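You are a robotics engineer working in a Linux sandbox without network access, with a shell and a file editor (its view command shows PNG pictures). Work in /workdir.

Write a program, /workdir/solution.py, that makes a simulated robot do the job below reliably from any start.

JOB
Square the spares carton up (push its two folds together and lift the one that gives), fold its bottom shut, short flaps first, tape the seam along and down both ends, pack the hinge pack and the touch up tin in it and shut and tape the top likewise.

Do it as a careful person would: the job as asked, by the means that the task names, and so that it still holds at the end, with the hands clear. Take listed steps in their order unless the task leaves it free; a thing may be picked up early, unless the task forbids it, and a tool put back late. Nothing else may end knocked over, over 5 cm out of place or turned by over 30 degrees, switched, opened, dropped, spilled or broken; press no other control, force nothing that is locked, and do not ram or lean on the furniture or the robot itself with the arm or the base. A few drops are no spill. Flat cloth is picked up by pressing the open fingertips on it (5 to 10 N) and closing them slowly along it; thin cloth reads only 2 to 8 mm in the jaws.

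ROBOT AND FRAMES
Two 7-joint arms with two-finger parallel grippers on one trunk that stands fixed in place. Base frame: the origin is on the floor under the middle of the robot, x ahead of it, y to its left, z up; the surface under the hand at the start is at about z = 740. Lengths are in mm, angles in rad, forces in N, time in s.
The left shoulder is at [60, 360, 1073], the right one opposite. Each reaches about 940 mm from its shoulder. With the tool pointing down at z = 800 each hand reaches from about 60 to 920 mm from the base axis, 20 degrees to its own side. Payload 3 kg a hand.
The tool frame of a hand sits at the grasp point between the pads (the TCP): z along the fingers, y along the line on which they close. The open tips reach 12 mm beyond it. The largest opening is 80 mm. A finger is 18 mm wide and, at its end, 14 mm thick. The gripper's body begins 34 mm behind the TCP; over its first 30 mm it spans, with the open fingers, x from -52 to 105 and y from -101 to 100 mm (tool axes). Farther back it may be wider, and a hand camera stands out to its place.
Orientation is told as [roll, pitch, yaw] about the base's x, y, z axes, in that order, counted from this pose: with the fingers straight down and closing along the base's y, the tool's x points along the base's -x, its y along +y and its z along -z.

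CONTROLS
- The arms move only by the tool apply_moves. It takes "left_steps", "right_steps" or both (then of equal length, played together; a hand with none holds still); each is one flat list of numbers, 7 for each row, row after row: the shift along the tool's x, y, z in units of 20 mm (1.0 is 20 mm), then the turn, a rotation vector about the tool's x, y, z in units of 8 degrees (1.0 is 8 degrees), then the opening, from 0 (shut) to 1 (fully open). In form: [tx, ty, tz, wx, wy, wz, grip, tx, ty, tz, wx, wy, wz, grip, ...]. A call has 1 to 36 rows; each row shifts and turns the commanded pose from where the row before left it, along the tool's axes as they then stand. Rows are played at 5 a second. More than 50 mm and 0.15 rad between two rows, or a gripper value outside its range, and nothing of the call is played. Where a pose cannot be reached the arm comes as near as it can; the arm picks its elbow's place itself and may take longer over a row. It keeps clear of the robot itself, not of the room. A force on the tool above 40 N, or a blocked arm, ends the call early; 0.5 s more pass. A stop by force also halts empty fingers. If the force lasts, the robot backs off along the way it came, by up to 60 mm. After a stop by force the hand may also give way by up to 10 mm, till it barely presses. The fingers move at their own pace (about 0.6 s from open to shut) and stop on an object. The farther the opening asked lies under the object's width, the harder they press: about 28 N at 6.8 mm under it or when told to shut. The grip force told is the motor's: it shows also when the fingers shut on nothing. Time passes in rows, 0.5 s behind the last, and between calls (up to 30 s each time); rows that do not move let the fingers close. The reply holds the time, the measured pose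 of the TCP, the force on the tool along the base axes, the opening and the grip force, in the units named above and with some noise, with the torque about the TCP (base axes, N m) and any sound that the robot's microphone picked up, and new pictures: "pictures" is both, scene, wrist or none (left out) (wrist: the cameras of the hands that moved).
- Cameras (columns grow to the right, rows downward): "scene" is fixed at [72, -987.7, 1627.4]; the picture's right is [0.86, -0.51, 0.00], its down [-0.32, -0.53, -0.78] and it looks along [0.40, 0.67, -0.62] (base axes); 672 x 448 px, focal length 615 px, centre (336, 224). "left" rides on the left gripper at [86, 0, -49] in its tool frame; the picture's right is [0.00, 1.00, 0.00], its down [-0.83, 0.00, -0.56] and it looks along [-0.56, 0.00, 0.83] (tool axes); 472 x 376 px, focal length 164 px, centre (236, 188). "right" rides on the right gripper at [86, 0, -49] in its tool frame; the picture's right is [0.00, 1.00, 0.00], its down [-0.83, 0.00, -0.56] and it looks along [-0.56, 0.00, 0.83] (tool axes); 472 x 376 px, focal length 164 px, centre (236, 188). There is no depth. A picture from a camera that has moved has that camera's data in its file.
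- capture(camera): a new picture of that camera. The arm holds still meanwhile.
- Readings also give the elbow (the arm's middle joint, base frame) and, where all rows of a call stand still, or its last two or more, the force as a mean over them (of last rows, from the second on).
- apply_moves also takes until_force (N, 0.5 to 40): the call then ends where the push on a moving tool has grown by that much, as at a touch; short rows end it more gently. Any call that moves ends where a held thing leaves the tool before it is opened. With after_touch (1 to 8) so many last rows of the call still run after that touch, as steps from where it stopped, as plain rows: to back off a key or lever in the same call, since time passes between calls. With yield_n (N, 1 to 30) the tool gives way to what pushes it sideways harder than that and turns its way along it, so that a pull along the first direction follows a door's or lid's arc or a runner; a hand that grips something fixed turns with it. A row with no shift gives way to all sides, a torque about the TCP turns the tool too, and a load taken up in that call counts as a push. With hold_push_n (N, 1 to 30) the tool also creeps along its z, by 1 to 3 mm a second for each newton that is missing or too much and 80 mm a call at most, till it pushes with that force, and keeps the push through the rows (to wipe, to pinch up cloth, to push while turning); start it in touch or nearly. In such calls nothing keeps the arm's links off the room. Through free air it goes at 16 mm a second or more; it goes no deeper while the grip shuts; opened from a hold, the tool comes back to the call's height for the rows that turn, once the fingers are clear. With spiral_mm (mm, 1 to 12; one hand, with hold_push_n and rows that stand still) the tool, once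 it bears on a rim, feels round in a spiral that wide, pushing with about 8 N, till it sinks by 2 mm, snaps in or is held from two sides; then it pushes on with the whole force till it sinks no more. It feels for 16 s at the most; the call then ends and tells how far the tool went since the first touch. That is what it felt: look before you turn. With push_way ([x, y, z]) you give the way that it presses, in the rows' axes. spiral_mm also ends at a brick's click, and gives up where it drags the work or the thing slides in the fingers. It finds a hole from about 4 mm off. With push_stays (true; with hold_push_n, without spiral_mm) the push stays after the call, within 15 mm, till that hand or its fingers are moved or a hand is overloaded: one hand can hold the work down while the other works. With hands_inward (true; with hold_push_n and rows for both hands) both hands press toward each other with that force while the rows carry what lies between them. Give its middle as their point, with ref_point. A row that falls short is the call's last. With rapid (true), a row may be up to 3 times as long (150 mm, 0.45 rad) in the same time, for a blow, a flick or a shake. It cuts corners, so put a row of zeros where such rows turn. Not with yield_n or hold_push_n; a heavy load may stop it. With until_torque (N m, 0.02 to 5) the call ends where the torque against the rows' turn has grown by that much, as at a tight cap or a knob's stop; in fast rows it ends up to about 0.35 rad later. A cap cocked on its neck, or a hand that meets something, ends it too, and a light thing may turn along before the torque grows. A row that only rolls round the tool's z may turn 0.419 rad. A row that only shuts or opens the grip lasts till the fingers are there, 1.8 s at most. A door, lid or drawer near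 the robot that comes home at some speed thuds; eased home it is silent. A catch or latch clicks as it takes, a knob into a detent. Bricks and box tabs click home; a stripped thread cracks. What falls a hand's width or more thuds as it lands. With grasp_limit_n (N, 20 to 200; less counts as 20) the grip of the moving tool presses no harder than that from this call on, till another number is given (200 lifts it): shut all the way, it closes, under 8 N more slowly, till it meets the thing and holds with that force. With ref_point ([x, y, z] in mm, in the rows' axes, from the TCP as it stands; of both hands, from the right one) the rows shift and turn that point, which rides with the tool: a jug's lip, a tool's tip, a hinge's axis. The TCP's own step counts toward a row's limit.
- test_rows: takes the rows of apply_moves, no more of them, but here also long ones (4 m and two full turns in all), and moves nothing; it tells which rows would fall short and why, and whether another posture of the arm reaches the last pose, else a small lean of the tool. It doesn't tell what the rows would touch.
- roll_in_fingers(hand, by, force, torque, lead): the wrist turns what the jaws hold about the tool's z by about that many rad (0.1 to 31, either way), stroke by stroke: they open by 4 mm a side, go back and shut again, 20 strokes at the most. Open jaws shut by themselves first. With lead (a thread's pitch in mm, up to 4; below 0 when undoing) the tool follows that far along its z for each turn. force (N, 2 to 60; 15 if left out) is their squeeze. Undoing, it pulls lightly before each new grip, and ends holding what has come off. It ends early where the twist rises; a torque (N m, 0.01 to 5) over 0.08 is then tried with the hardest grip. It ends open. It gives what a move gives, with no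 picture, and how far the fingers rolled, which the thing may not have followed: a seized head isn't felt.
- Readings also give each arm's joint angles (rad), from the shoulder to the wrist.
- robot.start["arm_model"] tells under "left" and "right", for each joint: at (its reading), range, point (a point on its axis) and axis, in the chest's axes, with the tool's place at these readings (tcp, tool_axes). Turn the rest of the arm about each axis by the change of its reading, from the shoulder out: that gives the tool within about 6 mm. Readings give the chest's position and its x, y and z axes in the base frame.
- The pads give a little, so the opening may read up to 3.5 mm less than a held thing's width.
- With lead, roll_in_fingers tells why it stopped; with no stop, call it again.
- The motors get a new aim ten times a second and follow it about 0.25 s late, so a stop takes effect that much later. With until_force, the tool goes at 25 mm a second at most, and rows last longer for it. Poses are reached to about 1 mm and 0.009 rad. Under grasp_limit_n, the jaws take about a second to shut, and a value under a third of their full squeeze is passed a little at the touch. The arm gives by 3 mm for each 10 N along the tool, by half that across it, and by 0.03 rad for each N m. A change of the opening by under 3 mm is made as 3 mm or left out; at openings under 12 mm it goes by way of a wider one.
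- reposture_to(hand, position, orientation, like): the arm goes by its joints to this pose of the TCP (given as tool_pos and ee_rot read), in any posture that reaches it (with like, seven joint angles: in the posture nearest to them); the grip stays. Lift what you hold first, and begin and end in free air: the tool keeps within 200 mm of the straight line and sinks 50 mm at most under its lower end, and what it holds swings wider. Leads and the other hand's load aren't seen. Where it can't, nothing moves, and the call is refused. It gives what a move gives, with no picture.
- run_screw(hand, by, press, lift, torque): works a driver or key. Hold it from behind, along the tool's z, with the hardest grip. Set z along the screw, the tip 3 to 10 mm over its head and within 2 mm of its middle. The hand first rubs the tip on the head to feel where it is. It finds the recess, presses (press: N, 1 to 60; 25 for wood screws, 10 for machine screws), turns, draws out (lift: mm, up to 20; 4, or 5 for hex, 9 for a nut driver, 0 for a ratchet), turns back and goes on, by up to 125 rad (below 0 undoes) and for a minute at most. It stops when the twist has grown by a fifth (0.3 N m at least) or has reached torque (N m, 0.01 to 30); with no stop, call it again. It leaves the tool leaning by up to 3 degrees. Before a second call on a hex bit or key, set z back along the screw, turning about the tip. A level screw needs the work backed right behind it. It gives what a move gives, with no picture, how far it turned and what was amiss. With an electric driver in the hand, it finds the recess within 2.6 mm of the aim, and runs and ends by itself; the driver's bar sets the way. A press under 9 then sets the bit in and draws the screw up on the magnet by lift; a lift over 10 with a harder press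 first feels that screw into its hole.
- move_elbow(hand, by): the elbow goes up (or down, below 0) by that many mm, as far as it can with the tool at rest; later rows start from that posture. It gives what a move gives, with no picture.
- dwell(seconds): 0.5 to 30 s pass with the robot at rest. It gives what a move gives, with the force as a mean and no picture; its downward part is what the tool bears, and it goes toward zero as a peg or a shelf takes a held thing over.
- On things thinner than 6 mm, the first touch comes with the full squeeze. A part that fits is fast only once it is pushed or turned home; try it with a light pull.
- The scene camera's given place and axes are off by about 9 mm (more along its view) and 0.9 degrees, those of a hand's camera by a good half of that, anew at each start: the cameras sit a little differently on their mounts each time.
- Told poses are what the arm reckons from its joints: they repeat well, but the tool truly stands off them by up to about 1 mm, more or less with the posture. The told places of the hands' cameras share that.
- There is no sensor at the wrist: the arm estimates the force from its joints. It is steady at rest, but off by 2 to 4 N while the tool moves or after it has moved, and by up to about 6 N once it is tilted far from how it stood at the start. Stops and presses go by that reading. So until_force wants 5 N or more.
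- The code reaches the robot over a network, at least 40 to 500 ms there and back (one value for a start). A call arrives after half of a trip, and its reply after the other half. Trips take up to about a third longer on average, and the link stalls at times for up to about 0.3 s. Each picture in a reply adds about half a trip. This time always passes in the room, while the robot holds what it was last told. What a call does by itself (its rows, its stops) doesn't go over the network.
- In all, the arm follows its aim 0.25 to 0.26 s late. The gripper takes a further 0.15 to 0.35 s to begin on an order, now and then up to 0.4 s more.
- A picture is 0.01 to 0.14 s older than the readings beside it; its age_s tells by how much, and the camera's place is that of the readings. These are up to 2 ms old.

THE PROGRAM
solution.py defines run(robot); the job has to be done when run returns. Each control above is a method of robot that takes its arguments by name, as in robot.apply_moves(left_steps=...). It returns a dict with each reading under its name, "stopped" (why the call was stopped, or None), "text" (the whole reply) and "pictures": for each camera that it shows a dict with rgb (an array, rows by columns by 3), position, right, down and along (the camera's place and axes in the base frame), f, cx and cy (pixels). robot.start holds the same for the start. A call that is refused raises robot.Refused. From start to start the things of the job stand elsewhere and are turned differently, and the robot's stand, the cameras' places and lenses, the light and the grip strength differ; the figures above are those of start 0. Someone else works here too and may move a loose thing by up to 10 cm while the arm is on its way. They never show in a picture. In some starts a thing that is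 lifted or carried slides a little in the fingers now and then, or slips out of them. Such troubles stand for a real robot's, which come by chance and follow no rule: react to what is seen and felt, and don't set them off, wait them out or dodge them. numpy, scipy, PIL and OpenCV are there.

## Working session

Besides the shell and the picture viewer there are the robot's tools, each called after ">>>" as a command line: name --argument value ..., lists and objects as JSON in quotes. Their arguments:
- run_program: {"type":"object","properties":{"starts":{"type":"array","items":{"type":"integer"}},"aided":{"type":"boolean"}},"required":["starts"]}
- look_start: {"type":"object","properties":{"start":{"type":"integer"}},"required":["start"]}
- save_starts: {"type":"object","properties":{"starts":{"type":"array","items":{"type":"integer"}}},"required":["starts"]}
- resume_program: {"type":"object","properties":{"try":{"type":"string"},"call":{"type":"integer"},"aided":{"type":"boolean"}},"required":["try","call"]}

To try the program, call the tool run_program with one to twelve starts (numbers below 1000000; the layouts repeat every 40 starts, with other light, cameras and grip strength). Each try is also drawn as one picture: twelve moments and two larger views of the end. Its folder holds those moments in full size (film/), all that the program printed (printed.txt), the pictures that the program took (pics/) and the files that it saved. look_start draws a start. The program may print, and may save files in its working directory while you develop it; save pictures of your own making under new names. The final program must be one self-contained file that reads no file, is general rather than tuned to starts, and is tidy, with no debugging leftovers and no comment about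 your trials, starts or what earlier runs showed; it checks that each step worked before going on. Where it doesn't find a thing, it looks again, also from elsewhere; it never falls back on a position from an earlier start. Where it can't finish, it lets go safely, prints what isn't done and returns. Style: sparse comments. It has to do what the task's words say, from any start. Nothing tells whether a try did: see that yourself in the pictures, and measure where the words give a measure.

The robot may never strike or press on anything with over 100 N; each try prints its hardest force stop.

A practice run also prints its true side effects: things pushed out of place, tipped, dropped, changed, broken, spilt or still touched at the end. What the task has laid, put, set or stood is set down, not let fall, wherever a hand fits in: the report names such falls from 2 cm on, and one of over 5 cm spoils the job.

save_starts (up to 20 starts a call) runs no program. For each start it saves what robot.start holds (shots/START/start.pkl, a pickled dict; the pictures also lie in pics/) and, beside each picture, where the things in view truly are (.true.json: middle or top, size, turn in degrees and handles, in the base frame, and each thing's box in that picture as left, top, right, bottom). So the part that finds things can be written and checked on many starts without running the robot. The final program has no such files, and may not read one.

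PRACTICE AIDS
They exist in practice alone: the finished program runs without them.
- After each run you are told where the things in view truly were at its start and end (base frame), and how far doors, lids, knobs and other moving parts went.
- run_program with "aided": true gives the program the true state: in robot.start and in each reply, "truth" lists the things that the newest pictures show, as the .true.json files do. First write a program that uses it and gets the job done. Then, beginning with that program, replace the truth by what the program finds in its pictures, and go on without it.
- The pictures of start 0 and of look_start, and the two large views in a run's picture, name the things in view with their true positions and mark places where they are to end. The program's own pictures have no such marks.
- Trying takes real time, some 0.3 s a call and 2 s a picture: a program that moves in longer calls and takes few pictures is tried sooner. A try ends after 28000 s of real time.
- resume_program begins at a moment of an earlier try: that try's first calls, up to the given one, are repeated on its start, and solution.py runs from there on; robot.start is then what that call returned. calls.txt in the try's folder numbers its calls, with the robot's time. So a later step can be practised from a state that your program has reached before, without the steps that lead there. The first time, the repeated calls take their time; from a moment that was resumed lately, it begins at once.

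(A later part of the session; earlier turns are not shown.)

```bash
cd /workdir && cat src/f_job.py
```

```text
# ---------------------------------------------------------------- the job

LEADING_EDGE = (-9, 0, 12)
TRAILING_EDGE = (9, 0, 12)
GENTLE, HARDEST = 20, 200

# Where the roller's axle stands as it presses the tape on, from the middle of the seam.
FAR_END = [(115, 0, up) for up in (-43, -27, -8)]
SEAM = [(ahead, 0, 14) for ahead in (89, 75, 58, 42, 25, 8, -8, -25, -42, -58, -75, -90)]
NEAR_END = [(-115, 0, up) for up in (-4, -24, -41)]


class Worker:
    """Looks for the things, and picks them up and puts them down."""

    SURVEY = ((560, 420, 1080, 0), (520, 180, 1050, 0), (600, 130, 1080, 90), (700, 200, 1020, 160), (650, 380, 1060, 90))
    SECOND_SURVEY = ((520, 480, 1120, 60), (480, 250, 1130, 20), (660, 150, 1110, 70))

    def __init__(self, robot):
        self.arms = Arms(robot)
        self.cameras = {hand: Camera() for hand in HANDS}
        self.carton, self.pack, self.tin, self.gun = Carton(), hinge_pack(), touch_up_tin(), Gun()
        self.site = self.gun_home = self.gun_grasp = self.gun_width = None

    def views(self, **waypoints):
        pictures = self.arms.look_from(**waypoints)
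        return [View(self.cameras[hand], picture, self.arms.solids(hand)) for hand, picture in pictures.items()]

    def look_round(self, poses):
        return [view for x, y, z, yaw in poses for view in self.views(left=(vec(x, y, z), pointing_down(-yaw), 1),
                                                                      right=(vec(x, -y, z), pointing_down(yaw), 1))]

    def survey(self):
        views = self.look_round(self.SURVEY)
        try:
            self.find_things(views)
        except Trouble:
            self.find_things(views + self.look_round(self.SECOND_SURVEY))

    def find_things(self, views):
        """Also learns how the cameras sit on their mounts, from the known sizes of the things."""
        mounts = []
        for camera in self.cameras.values():
            vars(camera).update(vars(Camera()))
            learn_tint(camera, [view for view in views if view.camera is camera])
            mounts += [(camera, name, spread) for name, spread in Camera.SPREAD.items()]
        carton = self.carton
        vars(carton).update(next(Plan(views).likely_places(carton)))
        if fit([carton], pose_figures(carton) + mounts, views)[0] < FOUND:
            raise Trouble("the flat carton was not found")
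        as_found = slots_show(carton, views)
        carton.yaw += 180
        if slots_show(carton, views) < as_found:
            carton.yaw -= 180
        fit([carton], pose_figures(carton) + mounts, views)
        things = [carton, self.pack, self.tin, self.gun]
        for thing in things[1:]:
            if locate(thing, views) < FOUND:
                raise Trouble(f"the {thing.name} was not found")
        fit(things, [figure for thing in things for figure in pose_figures(thing)] + mounts, views, (3, 2, 2))
        self.site = Site(views, carton, self.gun, (self.pack, self.tin))

    def free_hands(self):
        return HANDS[:1] if self.arms.holding("right") else HANDS

    def see_carton(self, guesses, **others):
        height = max(corners[:, 2].max() for _, corners in self.carton.solids()) - TABLE
        above = self.carton.at(z=240 + 0.45 * height)
        for aside, apart, yaw in ((vec(0, 0, 0), 125, 0), (vec(-70, 0, 30), 170, 30), (vec(20, 0, 60), 230, -20)):
            poses = {hand: (within_reach(hand, above + aside + side * apart * Y), pointing_down(side * (yaw - 90)), 1)
                     for hand, side in zip(self.free_hands(), (1, -1))}
            if locate(self.carton, self.views(**poses), guesses, **others) >= FOUND:
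                return
        raise Trouble("the carton was not found")

    def resting(self, hand):
        side = 1 if hand == "left" else -1
        return self.site.bench + vec(-35, 300 * side, 320), pointing_down(-90 * side), 1

    def search(self, hand, thing):
        """Looks from high up, then over the whole table, for a thing that may lie in any way."""
        side = 1 if hand == "left" else -1
        guesses = [{"rest": rest, "z": z} for rest in thing.rests for z in (0, 2 * Carton.CARD)]
        above = within_reach(hand, vec(thing.x, thing.y, TABLE + 270))
        self.arms.move(**{free: [self.resting(free)] for free in self.free_hands()})
        views = [view for yaw in (-90, 0) for view in self.views(**{hand: (above, pointing_down(side * yaw), 1)})]
        if locate(thing, views, guesses) < FOUND and locate(thing, self.look_round(self.SURVEY), guesses) < FOUND:
            raise Trouble(f"the {thing.name} was not found")

    def hover(self, hand, thing, grasp):
        """Follows the thing till it is seen to lie under the hand; grasp() gives the pose to take it in."""
        for turn in (0, 25, -25, 0):
            point, axes = grasp()
            quality = locate(thing, self.views(**{hand: (point + 130 * Z, axes @ rot(Z, turn), 1)}))
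            moved = np.linalg.norm(grasp()[0] - point)
            if quality >= FOUND and moved < 12:
                return grasp()
            if moved > 120:
                break
        raise Trouble(f"the {thing.name} is not where it was")

    def has_moved(self, hand, thing, waypoint):
        seen, views = copy.copy(thing), self.views(**{hand: waypoint})
        in_place = fit([seen], pose_figures(seen), views, (4, 2, 2))[0]
        return locate(seen, views) > in_place + 0.2 and np.linalg.norm(seen.at() - thing.at()) > 10

    def grasp_yaw(self, thing):
        if thing is self.pack or thing.rest != "base":
            return wrap(thing.yaw - 20, 180) - 70
        return self.site.best_yaw(thing, self.pack)

    def grasp_of(self, thing):
        axes, (_, length, height) = pointing_down(self.grasp_yaw(thing)), thing.size()
        distance, outward = from_shoulder("left", thing.at())
        nearer = np.clip((distance - REACH - 50) / 2, 0, length / 2 - 28) * (outward @ axes[:, 0])
        point = thing.at(z=min(height, 52 if thing.rest == "base" else 44)) + (6 * (thing is self.pack) - nearer) * axes[:, 0]
        return point, leaning_out("left", point, axes)

    def pick(self, thing):
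        """Lifts the pack or the tin with the left hand; returns the hand's pose about the thing's foot, at yaw zero."""
        arms = self.arms
        point, axes = self.grasp_of(thing)
        overhead = within_reach("left", vec(*point[:2], arms.aim["left"][0][2]))
        arms.move(left=[(overhead, axes, 1)], right=[self.resting("right")])
        point, axes = self.hover("left", thing, lambda: self.grasp_of(thing))
        arms.move(left=[(point + up * Z, axes, 1) for up in (130, 40)], step=25)
        if not arms.move(left=[(point, axes, 1)], step=5, until_force=14):
            raise Trouble(f"something is in the way of the {thing.name}")
        arms.grip("left", 0, grasp_limit_n=GENTLE)
        if abs(arms.width("left") - thing.size()[0]) > 4 or self.has_moved("left", thing, arms.aim["left"]):
            raise Trouble(f"the {thing.name} sits badly in the hand")
        arms.shift(left=15 * Z, step=4)
        return placed(0, -self.grasp_yaw(thing), (point - thing.at(), axes, 0))

    def set_aside(self, thing):
        arms = self.arms
        hold = self.pick(thing)
        place, yaw = self.site.waiting_place(thing, self.pack if thing is self.tin else self.tin, hold)
        arms.shift(left=55 * Z, step=15)
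        arms.move(left=[placed(place + up * Z, yaw, hold) for up in (70, 15)], step=20)
        arms.shift(left=-15 * Z, step=2, until_force=6)
        arms.grip("left", 1)
        arms.shift(left=40 * Z, step=20)
        thing.x, thing.y, thing.z, thing.yaw = place[0], place[1], 0, yaw + 90
        self.hover("left", thing, lambda: self.grasp_of(thing))

    def gun_raised(self, gun, share, up=0.0, opening=0.0):
        """Turns the gun toward upright on its nose, which would droop in the fingers if lifted flat."""
        turn = Gun.attitude(gun.heading() * (1 - share) - 25 * share, 25 * share, 60 * share)
        distance, outward = from_shoulder("right", gun.at())
        nearer = max(0, distance + 145 - REACH) * min(1, 2 * share)
        nose = gun.at(*Gun.ROLLER[:2], up + 12 * np.hypot(*turn[2, :2])) - nearer * outward
        return nose + turn @ (self.gun_grasp - Gun.ROLLER * (1, 1, 0)), turn @ DOWN, opening

    def gun_carried(self, gun):
        point, axes, opening = self.gun_raised(gun, 1, 30)
        return vec(self.site.bench[0], *point[1:]), axes, opening

    def hover_over_gun(self):
        self.hover("right", self.gun, lambda: (self.gun.at(90, 0, 45), pointing_down(self.gun.heading())))

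    def take_gun(self, gun):
        arms = self.arms
        arms.move(right=[(self.resting("right")[0], pointing_down(45), 1)])
        self.hover_over_gun()
        self.gun_grasp = vec(60, 0, 28)
        if self.has_moved("right", gun, self.gun_raised(gun, 0, 55, 1)):
            raise Trouble("the tape gun is not where it was")
        if not arms.move(right=[self.gun_raised(gun, 0, 0, 0.6)], step=5, until_force=14):
            raise Trouble("something is in the way of the tape gun")
        arms.grip("right", 0, grasp_limit_n=HARDEST)
        self.gun_grasp = rot(Z, -gun.yaw) @ (arms.pose("right")[0] - gun.at()) * (1, 0, 1)
        self.gun_width = arms.width("right")
        if abs(self.gun_width - 22) > 3:
            arms.grip("right", 0.6)
            raise Trouble("the tape gun sits badly in the hand")
        self.gun_home = self.gun_home or copy.copy(gun)
        arms.move(right=[self.gun_raised(gun, share) for share in np.linspace(0.07, 1, 14)])
        arms.move(right=[self.gun_raised(gun, 1, 25), self.gun_carried(gun)], step=15)

    def put_gun_back(self, gun):
        arms, home = self.arms, self.gun_home
        arms.move(right=[self.gun_carried(home), self.gun_raised(home, 1, 25)], step=25)
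        arms.move(right=[self.gun_raised(home, share, 1) for share in np.linspace(1, 0, 15) ** 1.5], step=10)
        arms.grip("right", 0.6)
        arms.shift(right=70 * Z, step=25)
        vars(gun).update(vars(home))
        self.hover_over_gun()
        if np.linalg.norm(gun.at(100) - home.at(100)) < 30 and abs(wrap(gun.yaw - home.yaw)) < 18:
            self.gun_home = None
        arms.move(right=[self.resting("right")])

    def turn_gun_over(self, gun):
        """Drags a fallen gun back to its place and rolls it a quarter turn toward its side plate."""
        arms, home = self.arms, self.gun_home or gun
        corners = np.concatenate([corners for _, corners in gun.parts()]) - Gun.ROLL
        start = vec(*gun.at(*gun.rests[gun.rest] @ Gun.ROLL)[:2], gun.heading(), *Gun.LEANS[gun.rest])
        finish = vec(*home.at(130, 55)[:2], -30, *Gun.TIPPED[gun.rest])

        def handle(dragged, rolled, back=0, opening=0):
            x, y, *angles = start + (finish - start) * (dragged, dragged, dragged, rolled, rolled)
            turn = Gun.attitude(*angles)
            point = vec(x, y, TABLE - min(corners @ turn[2])) + turn @ (vec(30, 0, 29) - Gun.ROLL)
            return tip_at(point, turn @ rot(X, -start[4]) @ rot(Y, -max(start[3], 0)) @ DOWN, opening, back * Z)

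        arms.move(right=[(self.resting("right")[0], pointing_down(45), 1), handle(0, 0, 200, 0.7), handle(0, 0, 50, 0.7)])
        if not arms.move(right=[handle(0, 0, 0, 0.7)], step=5, until_force=14):
            raise Trouble("something is in the way of the tape gun")
        arms.grip("right", 0, grasp_limit_n=HARDEST)
        shares = np.linspace(0, 1, 16)
        arms.move(right=[handle(share, 0, 2) for share in shares] + [handle(1, share) for share in shares], step=15)
        arms.grip("right", 1)
        arms.move(right=[handle(1, 1, 60, 1)], step=8)
        arms.shift(right=170 * Z)
        gun.x, gun.y = finish[:2]
        self.search("right", gun)


class Job(Worker):
    def __init__(self, robot):
        super().__init__(robot)
        self.waiting = [self.pack, self.tin]
        self.stuck = {"bottom": set(), "top": set()}

    def slide_flat(self):
        """Presses on the flat carton and slides it toward where it can be squared."""
        carton = self.carton
        turn = wrap(-90 - carton.yaw)
        shift = (self.site.pivot if abs(turn) > 8 else self.site.squaring) - carton.at()
        turn = np.clip(turn, -70, 70) if np.linalg.norm(shift) < 30 else 0

        def pressing(hand, share, height, out=95):
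            yaw = (share - 0.5) * turn + 180 * (hand == "right")
            return placed(carton.at(z=height) + share * shift, yaw, (out * Y, inward(0), 0.6))

        able = [hand for hand in HANDS if np.allclose(within_reach(hand, pressing(hand, 0, 0)[0]), pressing(hand, 0, 0)[0])]
        hands, out = (HANDS, 95) if len(able) == 2 else (["left" if carton.y > 0 else "right"], 0)

        def go(stages, step):
            self.arms.move(**{hand: [pressing(hand, *stage, out) if hand in hands else self.resting(hand) for stage in stages]
                              for hand in HANDS}, step=step)

        go([(0, 100), (0, 40)], 40)
        go([(0, 20)], 5)
        go([(share, 20) for share in np.linspace(0.1, 1, 10)], 8)
        go([(1, 60)], 15)
        carton.x, carton.y, carton.yaw = carton.x + shift[0], carton.y + shift[1], carton.yaw + turn

    def square(self):
        """Pushes the folds together, lifts the right one and takes it past upright, as the card springs back."""
        arms, carton = self.arms, self.carton
        origin, yaw = carton.at(-100 - 70 * cos(carton.corner)), carton.yaw + 90

        def folds(*stages):
            return {"left": [placed(origin, yaw, tip_at(left, inward(tilt), 0.3, LEADING_EDGE))
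                             for left, tilt, _ in stages],
                    "right": [placed(origin, yaw, tip_at(right, rot(Z, 180) @ inward(8), 0.3, LEADING_EDGE))
                              for _, _, right in stages]}

        def flat(squeeze, left_up=0, right_up=0):
            return vec(0, -squeeze, 3 + left_up), 8, vec(0, squeeze - 340, 9 + right_up)

        def opened(corner, gap=0, up=0):
            tilt, squeeze = np.clip(corner - 50, 8, 32), np.interp(corner, (22, 35, 50), (6, 3, 2)) - gap
            return (vec(0, -squeeze, 3.5 + up + max(0, 18 * sin(tilt) - 2.5)), tilt,
                    vec(0, squeeze - 200 - 140 * cos(corner), 3.5 + up + 140 * sin(corner)))

        def lift_fold():
            arms.move(**folds(flat(-10, 90, 90), flat(-10, 15, 15)))
            for squeeze in (9.5, 12, 14.5):
                arms.move(**folds(flat(-10), flat(-5)), step=5)
                idle = arms.force("left") - arms.force("right")
                arms.move(**folds(flat(squeeze)), step=2)
                arms.move(**folds(flat(squeeze, 0, 12)), step=3)
                if (arms.force("left") - arms.force("right") - idle)[1] > 14:
                    return arms.shift(right=vec(0, 2, 24), step=3)
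                arms.move(**folds(flat(-10, 0, 15)), step=6)
            raise Trouble("the fold does not lift")

        if carton.corner < Carton.FLAT:
< truncated lines 282-402 >
...": 90, "long_skew": 0})
                carton.taped += (end,)
        arms.shift(right=lift * Z, step=15)
        arms.shift(left=70 * Z, step=10)
        arms.shift(right=vec(460 - arms.aim["right"][0][0], -300, 0))
        self.put_gun_back(self.gun)

    def draw_tape(self, stuck):
        """Runs the tape up the far end, along the seam and down the near end, while the left hand holds the flaps."""
        arms = self.arms
        top, yaw = self.rim()[0] + 5.75 * Z, wrap(self.carton.yaw, 180)
        missed = []

        def roller(point, pitch, outward=0 * Z, press=0.0):
            """A load on the roller pries the fingers apart and turns the gun in them; the wrist makes up for that."""
            gun = rot(Y, pitch) @ rot(X, 90)
            arm = gun @ (Gun.ROLLER - self.gun_grasp)
            pried = np.interp(arms.width("right") - self.gun_width, (0.1, 0.3, 4), (0, 1.8, 12))
            pried *= np.sign(np.cross(arm, outward)[1])
            return placed(top, yaw, (point - outward * press - arm, rot(Y, -pried) @ gun @ DOWN, 0))

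        def lay(spots, pitch, outward, press, more):
            """Rolls to and fro, pressing harder, wherever no tape is heard to come off the roll."""
            for spot in spots:
                for attempt in range(5):
                    points = [spot + by * np.cross(outward, Y) for by in ((-6, 6, 0) if attempt else (0,))]
                    arms.move(right=[roller(point, pitch, outward, press + more * attempt) for point in points], step=5)
                    if "rip" in arms.heard or spot in stuck:
                        stuck.add(spot)
                        break
                else:
                    missed.append(spot)
                if len(missed) > 1:
                    arms.move(right=[roller(spot + 8 * outward, pitch)], step=5, turn=3)
                    raise Trouble("it does not take")
                arms.heard.clear()

        def feel_length():
            """Sets the roller down on the top, to learn how far the gun has crept out of the fingers."""
            for up in (22, 18, 14, 10):
                arms.move(right=[roller((89, 0, up), 86)] * 2, step=4)
                if (arms.pose("right")[0] - arms.aim["right"][0])[2] > 3.5:
                    break
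            self.gun_grasp += X * (roller((89, 0, 12.5), 86)[0] - arms.pose("right")[0])[2]

        def on_flaps(up, opening=1.0):
            return placed(top, yaw, tip_at(vec(-75, 0, up), rot(Z, 90) @ inward(30), opening, TRAILING_EDGE))

        def on_side(up, ahead=-20, aside=55):
            return placed(top, yaw, tip_at(vec(ahead, aside, up), inward(35), 1, TRAILING_EDGE))

        arms.move(left=[on_flaps(80)])
        arms.move(left=[on_flaps(-3)], step=6)
        arms.move(left=[on_flaps(-7, 0.6)], step=2)
        arms.heard.clear()
        arms.move(right=[roller((115, -190, TABLE + 45 - top[2]), 40), roller((120, -130, 40), 60),
                         roller((135, 0, 40), 100), roller((128, 0, -43), 100)], step=30)
        lay(FAR_END, 100, X, 9, 2)
        arms.move(right=[roller(FAR_END[-1], 100)], step=5, turn=3)
        arms.move(right=[roller((121, 0, 8), 100), roller((118, 0, 28), 92), roller((89, 0, 28), 86)], step=10)
        feel_length()
        lay(SEAM[:5], 86, Z, 4, 1.5)
        arms.shift(right=6 * Z, step=3)
        arms.move(left=[on_flaps(60, 0.6)], step=10)
        arms.move(left=[on_side(90, -130, 160), on_side(40)])
        arms.move(left=[on_side(-7)], step=6)
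        arms.shift(right=-6 * Z, step=3)
        lay(SEAM[5:], 84, Z, 4, 1.5)
        arms.move(right=[roller((-95, 0, 19), 80), roller((-120, 0, 17), 50), roller((-121, 0, -4), 20)], step=12)
        lay(NEAR_END, 20, -X, 3, 1.5)
        for pitch in (30, *range(48, 65, 3)):
            arms.move(right=[roller((-115, 0, -53), pitch, -X, 2)], step=6)
            if "snap" in arms.heard:
                break
        arms.move(right=[roller((-145, 0, -55), 47)], step=15)

    def lay_on_end(self):
        """Holds the carton between the hands by its long walls and rolls it away from the robot."""
        arms, carton = self.arms, self.carton
        askew = wrap(carton.yaw, 180)
        start = carton.middle() + rot(Z, askew) @ vec(-40, 0, 27)
        finish = self.site.bench + vec(35, 0, 144)

        def sides(*stages):
            return {hand: [placed(start + (finish - start) * roll / 90 + up * Z, askew * (1 - roll / 90),
                                  tip_at(side * out * Y, rot(Y, roll) @ rot(Z, 90 - 90 * side) @ inward(90), 0.8, (0, 0, 12)))
                           for roll, out, up in stages] for hand, side in zip(HANDS, (1, -1))}

        arms.opposed(start, askew, [(vec(0, 135, 80), inward(30), 0.8)])
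        arms.move(**sides((0, 100, 0), (0, 80, 0)))
        arms.move(**sides((0, 68, 0)), step=3)
        arms.move(**sides(*[(roll, 68, 10 + 144 * (sin(roll) + cos(roll) - 1)) for roll in range(0, 91, 5)]), step=12)
        arms.move(**sides((90, 68, 0), (90, 80, 0)), step=3)
        arms.move(**sides((90, 130, 20)))
        arms.opposed(finish, 0, [(vec(0, 180, 120), inward(30), 0.8)])
        carton.rest, carton.yaw = "end", 0
        carton.x, carton.y, _ = finish - 27 * X

    def stand_on_bottom(self):
        self.tip_up(self.carton.at(-98, 0, 205.25), 207)
        self.carton.rest = "bottom"

    def long_flap_push(self, angle, radius, tilt, edge, side):
        point = vec(0, 71.75, 4) + rot(X, angle) @ vec(0, 2 * side, radius)
        return tip_at(point, inward(tilt), 0.8, edge)

    def spread_long_flaps(self):
        origin, yaw = self.rim()[0], wrap(self.carton.yaw, 180)
        self.arms.opposed(origin, yaw, [tip_at(vec(0, out, up), inward(20), 0.8, TRAILING_EDGE)
                                        for out, up in ((100, 115), (58, 104), (58, 49))], step=20)
        self.arms.opposed(origin, yaw, [self.long_flap_push(-angle, 50, 20, TRAILING_EDGE, -1) for angle in range(10, 71, 10)], step=5)
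        self.arms.opposed(origin, yaw, [tip_at(vec(0, 100, 95), inward(10), 0.8, TRAILING_EDGE)], step=8)
        self.carton.top_long = -33

    def put_in(self, thing):
        """Lowers it into the free half of the carton, as deep as the hand fits between the flaps."""
        arms, carton = self.arms, self.carton
        below = self.pick(thing)[0][2]
        far_half = thing is self.tin and self.pack.x < carton.x
        askew = wrap(carton.yaw, 180)
        outward = rot(Z, askew) @ (X if far_half else -X)
        yaw = askew if far_half else askew - 179.5

        def over(out, up):
            return carton.at(z=up) + out * outward, pointing_down(yaw), 0

        arms.shift(left=170 * Z, step=25)
        halfway = (arms.aim["left"][0] + over(37, 185 + below)[0]) / 2, pointing_down((self.grasp_yaw(thing) + yaw) / 2), 0
        arms.move(left=[halfway, over(37, 185 + below), over(37, 125)], step=25)
        arms.move(left=[over(37, 112), over(46, 106), over(46, 80)], step=6)
        arms.shift(left=-8 * Z, step=2)
        arms.grip("left", 0.85)
        arms.shift(left=130 * Z, step=15)
        thing.x, thing.y, thing.z, thing.yaw = *over(48, 0)[0][:2], 2 * Carton.CARD, yaw + 90
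        if locate(thing, self.views(left=arms.aim["left"])) < FAINT:
            raise Trouble(f"the {thing.name} is not seen in the carton")

    def raise_long_flaps(self):
        origin, yaw = self.rim()[0], wrap(self.carton.yaw, 180)

        def finger(out, up, tilt):
            return tip_at(vec(0, out, up), inward(tilt), 0.8, LEADING_EDGE)

        self.arms.opposed(origin, yaw, [finger(135, 105, 5), finger(135, 54, 5)], step=20)
        self.arms.opposed(origin, yaw, [finger(90, 54, 10), finger(70, 52, 15), finger(66, 52, 20)], step=6)
        self.arms.opposed(origin, yaw, [finger(95, 54, 20), finger(110, 100, 10)], step=10)
        self.carton.top_long = -6

    def drag(self, end, place, yaw):
        """Pinches the near (-1) or far (1) short flap and slides the open carton to this place and yaw."""
        arms, carton = self.arms, self.carton
        start, askew = self.rim()[0], wrap(carton.yaw, 180)
        shift, turn = (place - start) * (1, 1, 0), yaw - askew

        def flap(share, up, opening):
            return placed(start + shift * share, askew + turn * share, (vec(101.75 * end, 0, up), inward(0), opening))

        arms.move(left=[flap(0, 130, 0.6)], right=[self.resting("right")])
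        arms.move(left=[flap(0, 54, 0.6)], step=20)
        arms.grip("left", 0, grasp_limit_n=GENTLE)
        arms.move(left=[flap(share, 57, 0) for share in np.linspace(0, 1, 31)], step=15)
        arms.move(left=[flap(1, 54, 0)])
        arms.grip("left", 0.5)
        arms.shift(left=70 * Z)
        carton.x, carton.y, carton.yaw = place[0], place[1], carton.yaw + turn

    def turn_seam_across(self):
        self.drag(1, self.site.bench, 90)

    def slide_carton(self, y):
        self.drag(-1, vec(self.site.bench[0], y, TABLE), 0)

    # -------- the order of work

    def look(self, before):
        """Fits the carton as the last step should have left it, else as it was before or one roll further."""
        carton = self.carton
        figures = {"corner": 10} if carton.corner > 5 and not carton.taped else {}
        upper = {"top": "bottom", "bottom": "top"}.get(carton.rest)
        if upper and upper not in carton.taped:
            figures.update({upper + "_short": 10, upper + "_long": 20, "long_skew": 10})
        rolled = [{"rest": rest} for last, rest in itertools.pairwise(carton.rests) if last == before["rest"]]
        self.see_carton([before, *rolled], **figures)

    def squaring_step(self):
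        carton = self.carton
        if carton.corner >= Carton.SQUARED:
            return self.stand_on_top_flaps,
        if carton.corner >= Carton.FLAT:
            return self.square,
        for thing in self.waiting[::-1]:
            if self.site.in_the_way(thing) or Site.far_off(thing):
                return self.set_aside, thing
        ready = abs(wrap(carton.yaw + 90)) < 4 and np.linalg.norm(carton.at() - self.site.squaring) < 14
        return (self.square if ready else self.slide_flat),

    def packing_step(self):
        carton, thing = self.carton, self.waiting[0]
        ahead, aside, _ = thing.at() - carton.at()
        clear = np.clip(thing.y - 240 * np.sign(aside), self.site.bench[1] - 150, self.site.bench[1] + 120)
        if abs(ahead) < 215 and abs(aside) < 220 and abs(clear - carton.y) > 20:
            return self.slide_carton, round(clear, -1)
        if Site.far_off(thing):
            return self.set_aside, thing
        return (self.spread_long_flaps,) if carton.top_long > -20 else (self.put_in, thing)

    def closing_step(self, end):
        carton = self.carton
        short, long = getattr(carton, end + "_short"), getattr(carton, end + "_long")
        across = abs(wrap(carton.yaw, 180)) > 45
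        if long < 20 and not across:
            if np.linalg.norm(carton.at() - self.site.bench) > 40:
                return self.slide_carton, self.site.bench[1]
            return (self.raise_long_flaps if long < -16 else self.turn_seam_across),
        if long < 20:
            return (self.fold_short_flaps if short < 25 else self.fold_long_flaps), end
        if across and end not in carton.creased:
            return self.crease_long_flaps, end
        if abs(wrap(carton.yaw, 180)) > 5 or abs(carton.y - self.site.bench[1]) > 30:
            return self.turn_seam_ahead,
        return self.tape, end

    def carton_step(self):
        carton = self.carton
        if carton.rest == "side":
            return self.squaring_step()
        if "bottom" not in carton.taped:
            return self.closing_step("bottom")
        if carton.rest != "bottom":
            return (self.lay_on_end if carton.rest == "top" else self.stand_on_bottom),
        if self.waiting:
            return self.packing_step()
        return () if "top" in carton.taped else self.closing_step("top")

    def next_step(self):
        """The step that the state last seen calls for, and what it acts on."""
        step, armed = self.carton_step(), self.arms.holding("right")
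        fetch = self.take_gun if self.gun.rest == "base" else self.turn_gun_over
        if self.tape in step:
            return step if armed else (fetch, self.gun)
        if self.gun_home:
            return (self.put_gun_back if armed else fetch), self.gun
        return step

    def recover(self, trouble, thing=None):
        arms, hand = self.arms, "right" if thing is self.gun else "left"
        last_held = arms.pose(hand)[0] if arms.aim[hand][2] == 0 and not arms.holding(hand) else None
        if isinstance(trouble, Blocked):
            with contextlib.suppress(Trouble):
                arms.retrace()
        arms.back_off(self.free_hands())
        if thing and hand in self.free_hands():
            if last_held is not None:
                thing.x, thing.y, _ = last_held
            self.search(hand, thing)

    def do(self):
        self.survey()
        tries = collections.Counter()
        while planned := self.next_step():
            step, *what = planned
            name = step.__name__.replace("_", " ")
            tries[planned, self.carton.taped] += 1
            if tries[planned, self.carton.taped] > (8 if step == self.slide_flat else 5):
                raise Trouble(f"the step '{name}' does not work")
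            before = dict(vars(self.carton))
            self.arms.trail.clear()
            try:
                step(*what)
            except Trouble as trouble:
                print(f"Could not {name}: {trouble}.")
                things = [self.gun] if step == self.tape else [thing for thing in what if isinstance(thing, Thing)]
                with contextlib.suppress(Blocked):
                    self.recover(trouble, *things)
            self.look(before)
            for hand in self.free_hands():
                self.arms.raise_elbow(hand)
            self.waiting = [thing for thing in self.waiting if not self.carton.holds(thing)]

    def left_to_do(self):
        carton = self.carton
        return (["square the carton"] * (carton.corner < Carton.SQUARED)
                + ["shut and tape the bottom"] * ("bottom" not in carton.taped)
                + [f"pack the {thing.name}" for thing in self.waiting]
                + ["shut and tape the top"] * ("top" not in carton.taped)
                + ["put the tape gun back"] * bool(self.gun_home))


def run(robot):
    job = Job(robot)
    try:
        job.do()
        print("The carton is packed, and shut and taped at both ends.")
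    except (Trouble, robot.Refused) as trouble:
        with contextlib.suppress(Trouble, robot.Refused):
            if job.gun_home and job.arms.holding("right"):
                job.put_gun_back(job.gun)
        with contextlib.suppress(Trouble, robot.Refused):
            job.arms.back_off(HANDS)
        print(f"Stopped, as {trouble}. Still to do: {', '.join(job.left_to_do()) or 'nothing'}.")
```

```bash
cd /workdir && cat src/a_base.py src/d_arms.py src/e_site.py
```

```text
"""Squares up the spares carton, tapes its bottom, packs it and tapes its top.

Lengths are in mm and angles in degrees, in the base frame unless said otherwise.
"""
import collections
import contextlib
import copy
import functools
import itertools
import re

import cv2
import numpy as np
from scipy.spatial.transform import Rotation

TABLE = 740.0
HANDS = ("left", "right")
X, Y, Z = np.eye(3)
DOWN = np.diag([-1.0, 1.0, -1.0])


class Trouble(Exception):
    """A step did not work."""


class Blocked(Trouble):
    """A hand could not go where it was sent."""


def vec(*values):
    return np.array(values, float)


def sin(angle):
    return np.sin(np.radians(angle))


def cos(angle):
    return np.cos(np.radians(angle))


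def rot(axis, angle):
    x, y, z = axis
    cross = np.array([[0, -z, y], [z, 0, -x], [-y, x, 0]])
    return np.eye(3) + sin(angle) * cross + (1 - cos(angle)) * cross @ cross


def wrap(angle, period=360):
    return (angle + period / 2) % period - period / 2


def ramp(value, zero, one):
    return np.clip((value - zero) / (one - zero), 0, 1)


def block(xs, ys, zs):
    return np.array(list(itertools.product(xs, ys, zs)), float)


def drum(x, y, radius, zs):
    return np.array([(x + radius * cos(a), y + radius * sin(a), z) for a in range(0, 360, 15) for z in zs])


# ---------------------------------------------------------------- moving

SHOULDERS = {"left": vec(60, 360, 1073), "right": vec(60, -360, 1073)}
REACH, WRIST = 780, 210
ELBOW_UP = [0.3, 0.1, 0.0, 2.0, 0.0, 1.1, -1.2]


def pointing_down(yaw):
    return rot(Z, yaw) @ DOWN


def inward(tilt):
    """A hand on the +y side, its fingers leaning from straight down toward -y, its camera on the outside."""
    return rot(X, -tilt) @ pointing_down(-90)


def tip_at(point, axes, opening, tip=(0, 0, 0)):
    """The waypoint that brings tip, given in the tool's frame, to point."""
    return point - axes @ vec(*tip), axes, opening


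def placed(origin, yaw, waypoint):
    point, axes, opening = waypoint
    return origin + rot(Z, yaw) @ point, rot(Z, yaw) @ axes, opening


def from_shoulder(hand, point):
    outward = (point - SHOULDERS[hand]) * (1, 1, 0)
    return np.linalg.norm(outward), outward / np.linalg.norm(outward)


def within_reach(hand, point):
    """The nearest point that a hand which points down gets to."""
    distance, outward = from_shoulder(hand, point)
    return point - outward * max(0, distance - REACH)


def leaning_out(hand, point, axes):
    """Leans the fingers outward as far as it takes to reach the point, mostly about the line on which they close."""
    distance, outward = from_shoulder(hand, point)
    lean = np.interp(distance - REACH, (5, 46, 75, 96, 110), (0, 10, 20, 30, 40))
    hinge = axes.T @ np.cross(outward, Z)
    favoured = hinge * (1, 4, 0)
    return axes @ Rotation.from_rotvec(lean * favoured / (hinge @ favoured), degrees=True).as_matrix()


class Arms:
    """Moves the hands through waypoints, each a position, the tool's axes and an opening."""

    def __init__(self, robot):
        self.robot, self.reply = robot, robot.start
        self.aim = {hand: (*self.pose(hand), 1.0) for hand in HANDS}
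        self.heard, self.trail = [], []

    def pose(self, hand):
        axes = Rotation.from_euler("xyz", self.reply[hand + "_ee_rot"]).as_matrix() @ DOWN
        return vec(*self.reply[hand + "_tool_pos"]), axes

    def force(self, hand):
        return vec(*self.reply[hand + "_wrist_force"])

    def width(self, hand):
        return self.reply[hand + "_gripper_width"]

    def holding(self, hand):
        return self.aim[hand][2] == 0 and self.width(hand) > 1.2 and self.reply[hand + "_grasp_force"] > 5

    def solids(self, hand):
        point, axes = self.pose(hand)
        half = self.width(hand) / 2
        finger = np.r_[block((-12, 12), (half - 5, half + 18), [15]), block((-14, 14), (half + 8, half + 50), [-34])]
        body = block((-30, 26), (-101, 101), (-80, -31))
        return [corners @ axes.T + point for corners in (finger, finger * (1, -1, 1), body)]

    def rows(self, paths, step, turn):
        aim = dict(self.aim)
        for waypoints in zip(*paths.values()):
            goals = dict(zip(paths, waypoints))
            shift = {hand: goals[hand][0] - aim[hand][0] for hand in goals}
            spin = {hand: Rotation.from_matrix(aim[hand][1].T @ goals[hand][1]).as_rotvec() for hand in goals}
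            count = int(max(max(np.linalg.norm(shift[hand]) / step, np.degrees(np.linalg.norm(spin[hand])) / turn)
                            for hand in goals) - 1e-6) + 1
            for _ in range(count):
                row = {}
                for hand, (_, _, opening) in goals.items():
                    point, axes, _ = aim[hand]
                    row[hand] = [*(axes.T @ shift[hand] / count / 20), *(np.degrees(spin[hand]) / count / 8), opening]
                    turned = axes @ Rotation.from_rotvec(spin[hand] / count).as_matrix()
                    aim[hand] = point + shift[hand] / count, turned, opening
                yield row, dict(aim)

    def settle(self, hands):
        self.aim = {**self.aim, **{hand: (*self.pose(hand), self.aim[hand][2]) for hand in hands}}

    def move(self, left=None, right=None, step=40.0, turn=7.5, slack=12.0, pictures="none", **options):
        """Returns False if it ended at a touch that was asked for. A pose may be missed by slack."""
        paths = {hand: path for hand, path in zip(HANDS, (left, right)) if path}
        rows, restarts = list(self.rows(paths, step, turn)), 0
        while rows:
            steps = {hand + "_steps": [float(value) for row, _ in rows[:36] for value in row[hand]] for hand in paths}
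            self.reply = self.robot.apply_moves(**steps, **options, pictures="none" if rows[36:] else pictures)
            text, stop = self.reply["text"], self.reply["stopped"] or ""
            self.heard += re.findall(r"\w+", " ".join(re.findall(r"heard: (.*)", text)))
            ended = [int(row) for row in re.findall(r"(?:stopped in|out of reach.*?) rows? (\d+)", text)]
            played = min(len(rows), 36, *ended)
            self.trail += [self.aim] + [aim for _, aim in rows[:played - 1]]
            self.aim, rows = rows[played - 1][1], rows[played:]
            short = max(np.linalg.norm(self.pose(hand)[0] - self.aim[hand][0]) for hand in paths)
            if stop or ended:
                ahead = [aim for _, aim in rows]
                ahead = [self.aim] + ahead if stop else ahead[restarts:] or ahead[-1:]
                restarts += 1
                self.settle(HANDS if "force" in stop else [hand for hand in paths if stop or hand + " hand" in text])
                rows = list(self.rows({hand: [aim[hand] for aim in ahead] for hand in paths}, 40, 7.5))
            if any(self.aim[hand][2] == 0 and not self.holding(hand) for hand in HANDS):
                raise Trouble("the hand is empty")
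            if "as much as was asked" in stop:
                return False
            if stop and "left the tool" not in stop:
                raise Blocked(stop)
            if restarts > 8 or (ended and not stop and short > slack):
                raise Blocked("a pose is out of reach")
        return True

    def retrace(self):
        """Goes back the way the hands came, which also undoes a grasp."""
        self.move(**{hand: [aim[hand] for aim in self.trail[::-1]] for hand in HANDS}, slack=np.inf)

    def back_off(self, hands):
        """Lets go, draws the fingers back along their length and lifts the hands."""
        paths = {}
        for hand in hands:
            point, axes, opening = self.aim[hand]
            behind = point - 60 * axes[:, 2] * (point[2] < TABLE + 270)
            above = behind + Z * np.clip(TABLE + 300 - behind[2], 0, 200)
            paths[hand] = [(place, axes, opening or 0.85) for place in (point, point, point, point, behind, above)]
        self.move(**paths, step=15, slack=np.inf)

    def raise_elbow(self, hand):
        """The elbow drifts sideways over long paths, till joints come to their ends."""
        now = self.reply
        if abs(now[hand + "_joint angles"][2]) > 0.6:
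            with contextlib.suppress(self.robot.Refused):
                self.reply = self.robot.reposture_to(hand=hand, position=list(now[hand + "_tool_pos"]),
                                                     orientation=list(now[hand + "_ee_rot"]), like=ELBOW_UP)
                self.settle([hand])

    def look_from(self, **waypoints):
        self.move(**{hand: [waypoint] * 2 for hand, waypoint in waypoints.items()}, slack=np.inf, pictures="wrist")
        self.settle(waypoints)
        return {hand: self.reply["pictures"][hand] for hand in waypoints}

    def shift(self, step=40.0, **moves):
        shifts = {hand: moves.pop(hand) for hand in HANDS if hand in moves}
        paths = {hand: [(self.aim[hand][0] + by, *self.aim[hand][1:])] for hand, by in shifts.items()}
        return self.move(step=step, **paths, **moves)

    def grip(self, hand, opening, **options):
        self.move(**{hand: [(*self.aim[hand][:2], opening)]}, **options)
        if opening:
            self.trail.clear()

    def opposed(self, origin, yaw, path, **options):
        """The left hand follows path about origin, the right hand the same path half a turn round."""
        return self.move(left=[placed(origin, yaw, waypoint) for waypoint in path],
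                         right=[placed(origin, yaw + 180, waypoint) for waypoint in path], **options)


# ---------------------------------------------------------------- room on the table

class Site:
    """Chooses where the carton is turned, squared and worked on, and where the contents wait."""

    FINGERS = [block((-12, 12), (-58, 58), [0])]
    BODY = [block((-31, 31), (-101, 101), [0]), block((-109, 52), (-20, 20), [0])]

    def __init__(self, views, carton, gun, contents):
        plan = Plan(views)
        shares = np.percentile(plan.share("table", 0)[:, np.abs(Plan.POINTS[0, :, 1]) < 450], 70, axis=1)
        front = Plan.POINTS[np.argmax(shares > 0.5), 0, 0]
        solid = (plan.share("table", 2) < 0.3) & (plan.share("table", 12) < 0.3)
        solid &= ~Plan.covered([c for thing in (carton, *contents) for _, c in thing.solids()], 12)
        solid = cv2.morphologyEx(solid.astype(np.uint8), cv2.MORPH_OPEN, np.ones((3, 3), np.uint8)) > 0
        self.bare = ~solid & ~Plan.covered([corners for _, corners in gun.solids()])
        self.standing = ~self.bare & (Plan.POINTS[..., 0] > front + 10)
        self.tall = self.standing & (plan.share("table", 62) < 0.3)

        gun_side = max(corners[:, 1].max() for _, corners in gun.solids())
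        self.bench = vec(max(595, front + 80), max(-35, gun_side + 245), TABLE)
        self.squaring = vec(630, max(-100, gun_side + 295), TABLE)

        flat = block((-170, 170), (-118, 118), [0])
        turning = [flat @ rot(Z, -90 + share * wrap(carton.yaw + 90)).T for share in np.linspace(1, 0, 25)]
        sweep = cv2.dilate(Plan.stamp(turning), np.ones((7, 7), np.uint8)).astype(np.float32)
        cost = 20 * cv2.filter2D(self.standing.astype(np.float32), -1, sweep) + 1000 * (Plan.POINTS[..., 0] < max(550, front + 65))
        cost += Plan.distance(carton.at()) + 1.1 * Plan.distance(self.squaring)
        for hand, side in zip(HANDS, (1, -1)):
            cost += 1000 * (Plan.distance(SHOULDERS[hand] - (55, 78 * side, 0)) > REACH - 30)
        self.pivot = Plan.POINTS[np.unravel_index(np.argmin(cost), cost.shape)]

        ways = [np.r_[turning[0] + carton.at(), turning[0] + self.pivot],
                np.r_[turning[-1] + self.pivot, turning[-1] + self.squaring]]
        self.needed = Plan.covered(ways + [corners + self.pivot for corners in turning], 15) | Plan.covered([
            self.squaring + block((-125, 125), (-250, 250), [0]), self.squaring + block((-40, 40), (-325, 325), [0]),
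            self.bench + block((-300, 195), (-200, 200), [0]), self.bench + block((-55, 95), (-250, 250), [0])])

    def hand_room(self, yaw, neighbour, leaning):
        """How far a hand that points down at this yaw stays from other things, for each place."""
        low = self.standing | Plan.covered([corners for _, corners in neighbour.solids()])
        return np.minimum(cv2.erode(Plan.room(~low), Plan.stamp(self.FINGERS, yaw)),
                          cv2.erode(Plan.room(~(low if leaning else self.tall)), Plan.stamp(self.BODY, yaw)))

    def best_yaw(self, thing, neighbour):
        cell, leaning = tuple(np.round(Plan.cells(thing.at())).astype(int)[::-1]), self.far_off(thing)
        return max(range(-40, 0, 15) if leaning else range(-160, 21, 15),
                   key=lambda yaw: min(self.hand_room(yaw, neighbour, leaning)[cell], 20) - abs(yaw + 70 - 45 * leaning) / 20)

    def in_the_way(self, thing):
        return (self.needed & Plan.covered([corners for _, corners in thing.solids()])).any()

    @staticmethod
    def far_off(thing):
        return from_shoulder("left", thing.at())[0] > REACH + 12

    def waiting_place(self, thing, neighbour, hold):
        """Where to set the thing aside, and the yaw of the hand there."""
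        wrist = (hold[0] - WRIST * hold[1][:, 2]) * (1, 1, 0)
        other = Plan.covered([corners for _, corners in neighbour.solids()], 20)
        room = Plan.room(self.bare & ~self.needed & ~other)
        options = []
        for yaw in (-135, -90, -45, 0):
            own = cv2.erode(room, Plan.stamp([corners for _, corners in thing.shape()], yaw + 90))
            merit = np.minimum(own, self.hand_room(yaw, neighbour, self.far_off(thing)))
            merit = np.minimum(merit, 22) - Plan.distance(thing.at()) / 40
            stretch = np.maximum(Plan.distance(SHOULDERS["left"]), Plan.distance(SHOULDERS["left"] - rot(Z, yaw) @ wrist) + 15)
            merit[(stretch > REACH) | (Plan.POINTS[..., 1] < self.bench[1])] = -np.inf
            cell = np.unravel_index(np.argmax(merit), merit.shape)
            options.append((merit[cell], yaw, Plan.POINTS[cell]))
        _, yaw, place = max(options, key=lambda option: option[0])
        return place, yaw
```

```bash
cd /workdir && sed -n 278,408p src/f_job.py; ls; ls runs 2>/dev/null | tail -20
```

```text
            raise Trouble("the fold does not lift")

        if carton.corner < Carton.FLAT:
            lift_fold()
            point, axes = arms.pose("left")
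            origin[1] = (point + axes @ LEADING_EDGE)[1]
        else:
            arms.move(**folds(opened(carton.corner, 25, 130), opened(carton.corner, 15)), step=25)
        corners = [corner for corner in (22, 26, *range(30, 111, 5), 105, 100, 95, 90) if corner > carton.corner - 3]
        arms.move(**folds(*map(opened, corners)), step=6)
        arms.shift(right=vec(0, -15, 15), step=3)
        arms.shift(left=vec(0, 30, 80), right=vec(0, -60, 20), step=10)
        arms.shift(left=vec(0, 0, 100), right=vec(0, 0, 50))
        carton.corner = 80
        carton.x, carton.y, _ = origin + rot(Z, yaw) @ vec(0, -112, 0)

    def tip_up(self, flap, depth):
        """Pinches the level upper flap at flap and stands the carton up over its far edge, on the bench."""
        arms, carton = self.arms, self.carton
        askew = wrap(carton.yaw, 90)
        ahead = rot(Z, askew) @ X
        edge = carton.at() + ahead * max(((corners - carton.at()) @ ahead).max() for _, corners in carton.solids())
        level = rot(Y, -90) @ inward(0)
        offset = rot(Z, -askew) @ (flap - edge)

        def rolled(angle):
            pivot = edge + (self.site.bench - depth / 2 * X - edge) * angle / 90 + min(angle, 90 - angle, 6) * Z
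            return placed(pivot, askew * (1 - angle / 90), (rot(Y, angle) @ offset, rot(Y, angle) @ level, 0))

        arms.move(left=[(flap + vec(-70, 20, 80), inward(0), 0.7)], right=[self.resting("right")])
        arms.move(left=[placed(flap, askew, (-55 * X, level, 0.7))])
        arms.shift(left=55 * ahead, step=14)
        arms.grip("left", 0, grasp_limit_n=GENTLE)
        arms.move(left=[rolled(angle) for angle in range(5, 91, 5)])
        arms.grip("left", 0.5)
        arms.shift(left=60 * Z)
        carton.x, carton.y, _ = self.site.bench
        carton.yaw -= askew

    def stand_on_top_flaps(self):
        carton = self.carton
        self.tip_up(carton.at(70 * cos(carton.corner), -102, 5.25 + 140 * sin(carton.corner)), 145)
        carton.rest = "top"

    def rim(self):
        """The middle of the upper short creases, and the turn that takes the base's y along the seam."""
        return self.carton.middle() + Carton.SHORT_HINGE * Z, wrap(self.carton.yaw + 90, 180)

    def fold_short_flaps(self, end):
        def finger(out, up, tilt=77):
            return tip_at(vec(0, out, up), inward(tilt), 0.6, TRAILING_EDGE)

        def folding(angle, radius):
            return finger(101.75 - radius * sin(angle) + 2 * cos(angle), radius * cos(angle) + 2 * sin(angle))

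        arms, rim = self.arms, self.rim()
        arms.opposed(*rim, [finger(150, 120, 20), finger(125, 45)])
        arms.opposed(*rim, [folding(*stage) for stage in ((-8, 42), (10, 42), (30, 42), (50, 40), (70, 38), (90, 36))], step=6)
        arms.opposed(*rim, [finger(66, 20), finger(72, 50), finger(125, 60)], step=10)
        arms.opposed(*rim, [finger(150, 120, 20)])
        vars(self.carton).update({"corner": 89, end + "_short": 45})

    def fold_long_flaps(self, end):
        """One finger of each hand holds a short flap down while the other draws a long flap in over it."""
        def inner(out, up, roll=0, opening=1.0, tilt=77, aside=0):
            return tip_at(vec(aside, out, up), inward(tilt) @ rot(Z, roll), opening, (9, -40 * opening - 14, 12))

        arms, rim = self.arms, self.rim()
        arms.opposed(*rim, [inner(150, 120, tilt=20), inner(125, 55, aside=8)])
        arms.opposed(*rim, [inner(77, 45, aside=8), inner(77, 30), inner(70, 14), inner(67, -2), inner(67, -2, 20)], step=6)
        closing = np.linspace(1, 0.2, 21)
        arms.opposed(*rim, [inner(67, -2, np.interp(o, (0.6, 0.75, 0.9, 1), (45, 42, 35, 20)), o) for o in closing], step=1.5)
        arms.opposed(*rim, [inner(67, -2, 45, o) for o in np.linspace(0.25, 0.8, 9)], step=1.5)
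        arms.opposed(*rim, [inner(67, 20, 45, 0.8), inner(125, 25, 45, 0.8)], step=7)
        arms.opposed(*rim, [inner(150, 120, tilt=20, aside=-50)])
        vars(self.carton).update({"corner": 90, end + "_short": 88, end + "_long": 33, "long_skew": 0})

    def crease_long_flaps(self, end):
        def outer(out, aside, up, roll, tilt=77):
            return tip_at(vec(aside, out, up), inward(tilt) @ rot(Z, roll), 1, (9, 40, 12))

        arms, rim = self.arms, self.rim()
        arms.opposed(*rim, [outer(150, 48, 120, 0, 20), outer(125, 48, 75, -25)])
        arms.opposed(*rim, [outer(72, 48, 75, -25)], step=15)
        arms.opposed(*rim, [outer(72, 46, 40, -25), outer(72, 42, 22, -20), outer(72, 40, 4, 0)], step=5)
        arms.opposed(*rim, [outer(72, 40, 80, 0)], step=8)
        arms.opposed(*rim, [outer(150, 40, 120, 0, 20)])
        vars(self.carton).update({end + "_long": 42, "long_skew": 0})
        self.carton.creased += (end,)

    def turn_seam_ahead(self):
        """Turns the carton between the hands till the seam points at the robot, or as far as they reach."""
        arms, carton = self.arms, self.carton
        start, askew = self.rim()[0] - 30 * Z, wrap(carton.yaw, 90)
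        finish = vec(*self.site.bench[:2], start[2])
        reachable = 90 if finish[0] < 600 else 55
        across = abs(wrap(carton.yaw, 180)) > 45
        wall, turn = (100, reachable if finish[1] < 0 else -reachable) if across else (70, 0)

        def ends(*stages):
            return {hand: [placed(start + (finish - start) * min(1, 4 * share), askew + (turn - askew) * share + half_turn,
                                  tip_at(vec(0, wall + gap, up), inward(15), 0.9, LEADING_EDGE)) for share, gap, up in stages]
                    for hand, half_turn in zip(HANDS, (0, 180))}

        arms.move(**ends((0, 35, 110), (0, 20, 0)))
        arms.move(**ends((0, -1, 0), (0, -1, 8)), step=4)
        arms.move(**ends(*[(share, -1, 8) for share in np.linspace(0, 1, 31)]), step=15)
        arms.move(**ends((1, -1, 0), (1, 11, 0)), step=4)
        arms.move(**ends((1, 11, 30)), step=10)
        arms.move(**ends((1, 11, 110), (0.7, 18, 130), (0.35, 30, 150)))
        carton.x, carton.y, carton.yaw = finish[0], finish[1], 0

    def tape(self, end):
        arms, carton, lift = self.arms, self.carton, 115
        try:
            self.draw_tape(self.stuck[end])
        except Trouble as trouble:
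            if not arms.holding("right"):
                raise
            print(f"The tape was not run to its end: {trouble}.")
            lift = 230  # the gun may have slid down in the fingers
        finally:
            if len(self.stuck[end]) >= len(FAR_END + SEAM + NEAR_END) - 1 and NEAR_END[-1] in self.stuck[end]:
                vars(carton).update({end + "_short": 90, end + "_long": 90, "long_skew": 0})
                carton.taped += (end,)
        arms.shift(right=lift * Z, step=15)
        arms.shift(left=70 * Z, step=10)
        arms.shift(right=vec(460 - arms.aim["right"][0][0], -300, 0))
        self.put_gun_back(self.gun)

    def draw_tape(self, stuck):
dev
keep
pics
runs
shots
solution.py
src
start0
v
059_start5
059_start6
059_start7
059_start8
059_start9
060_start19
060_start20
060_start22
061_start24
061_start25
061_start26
061_start27
061_start28
061_start29
061_start30
061_start31
061_start32
061_start33
061_start34
061_start37
```

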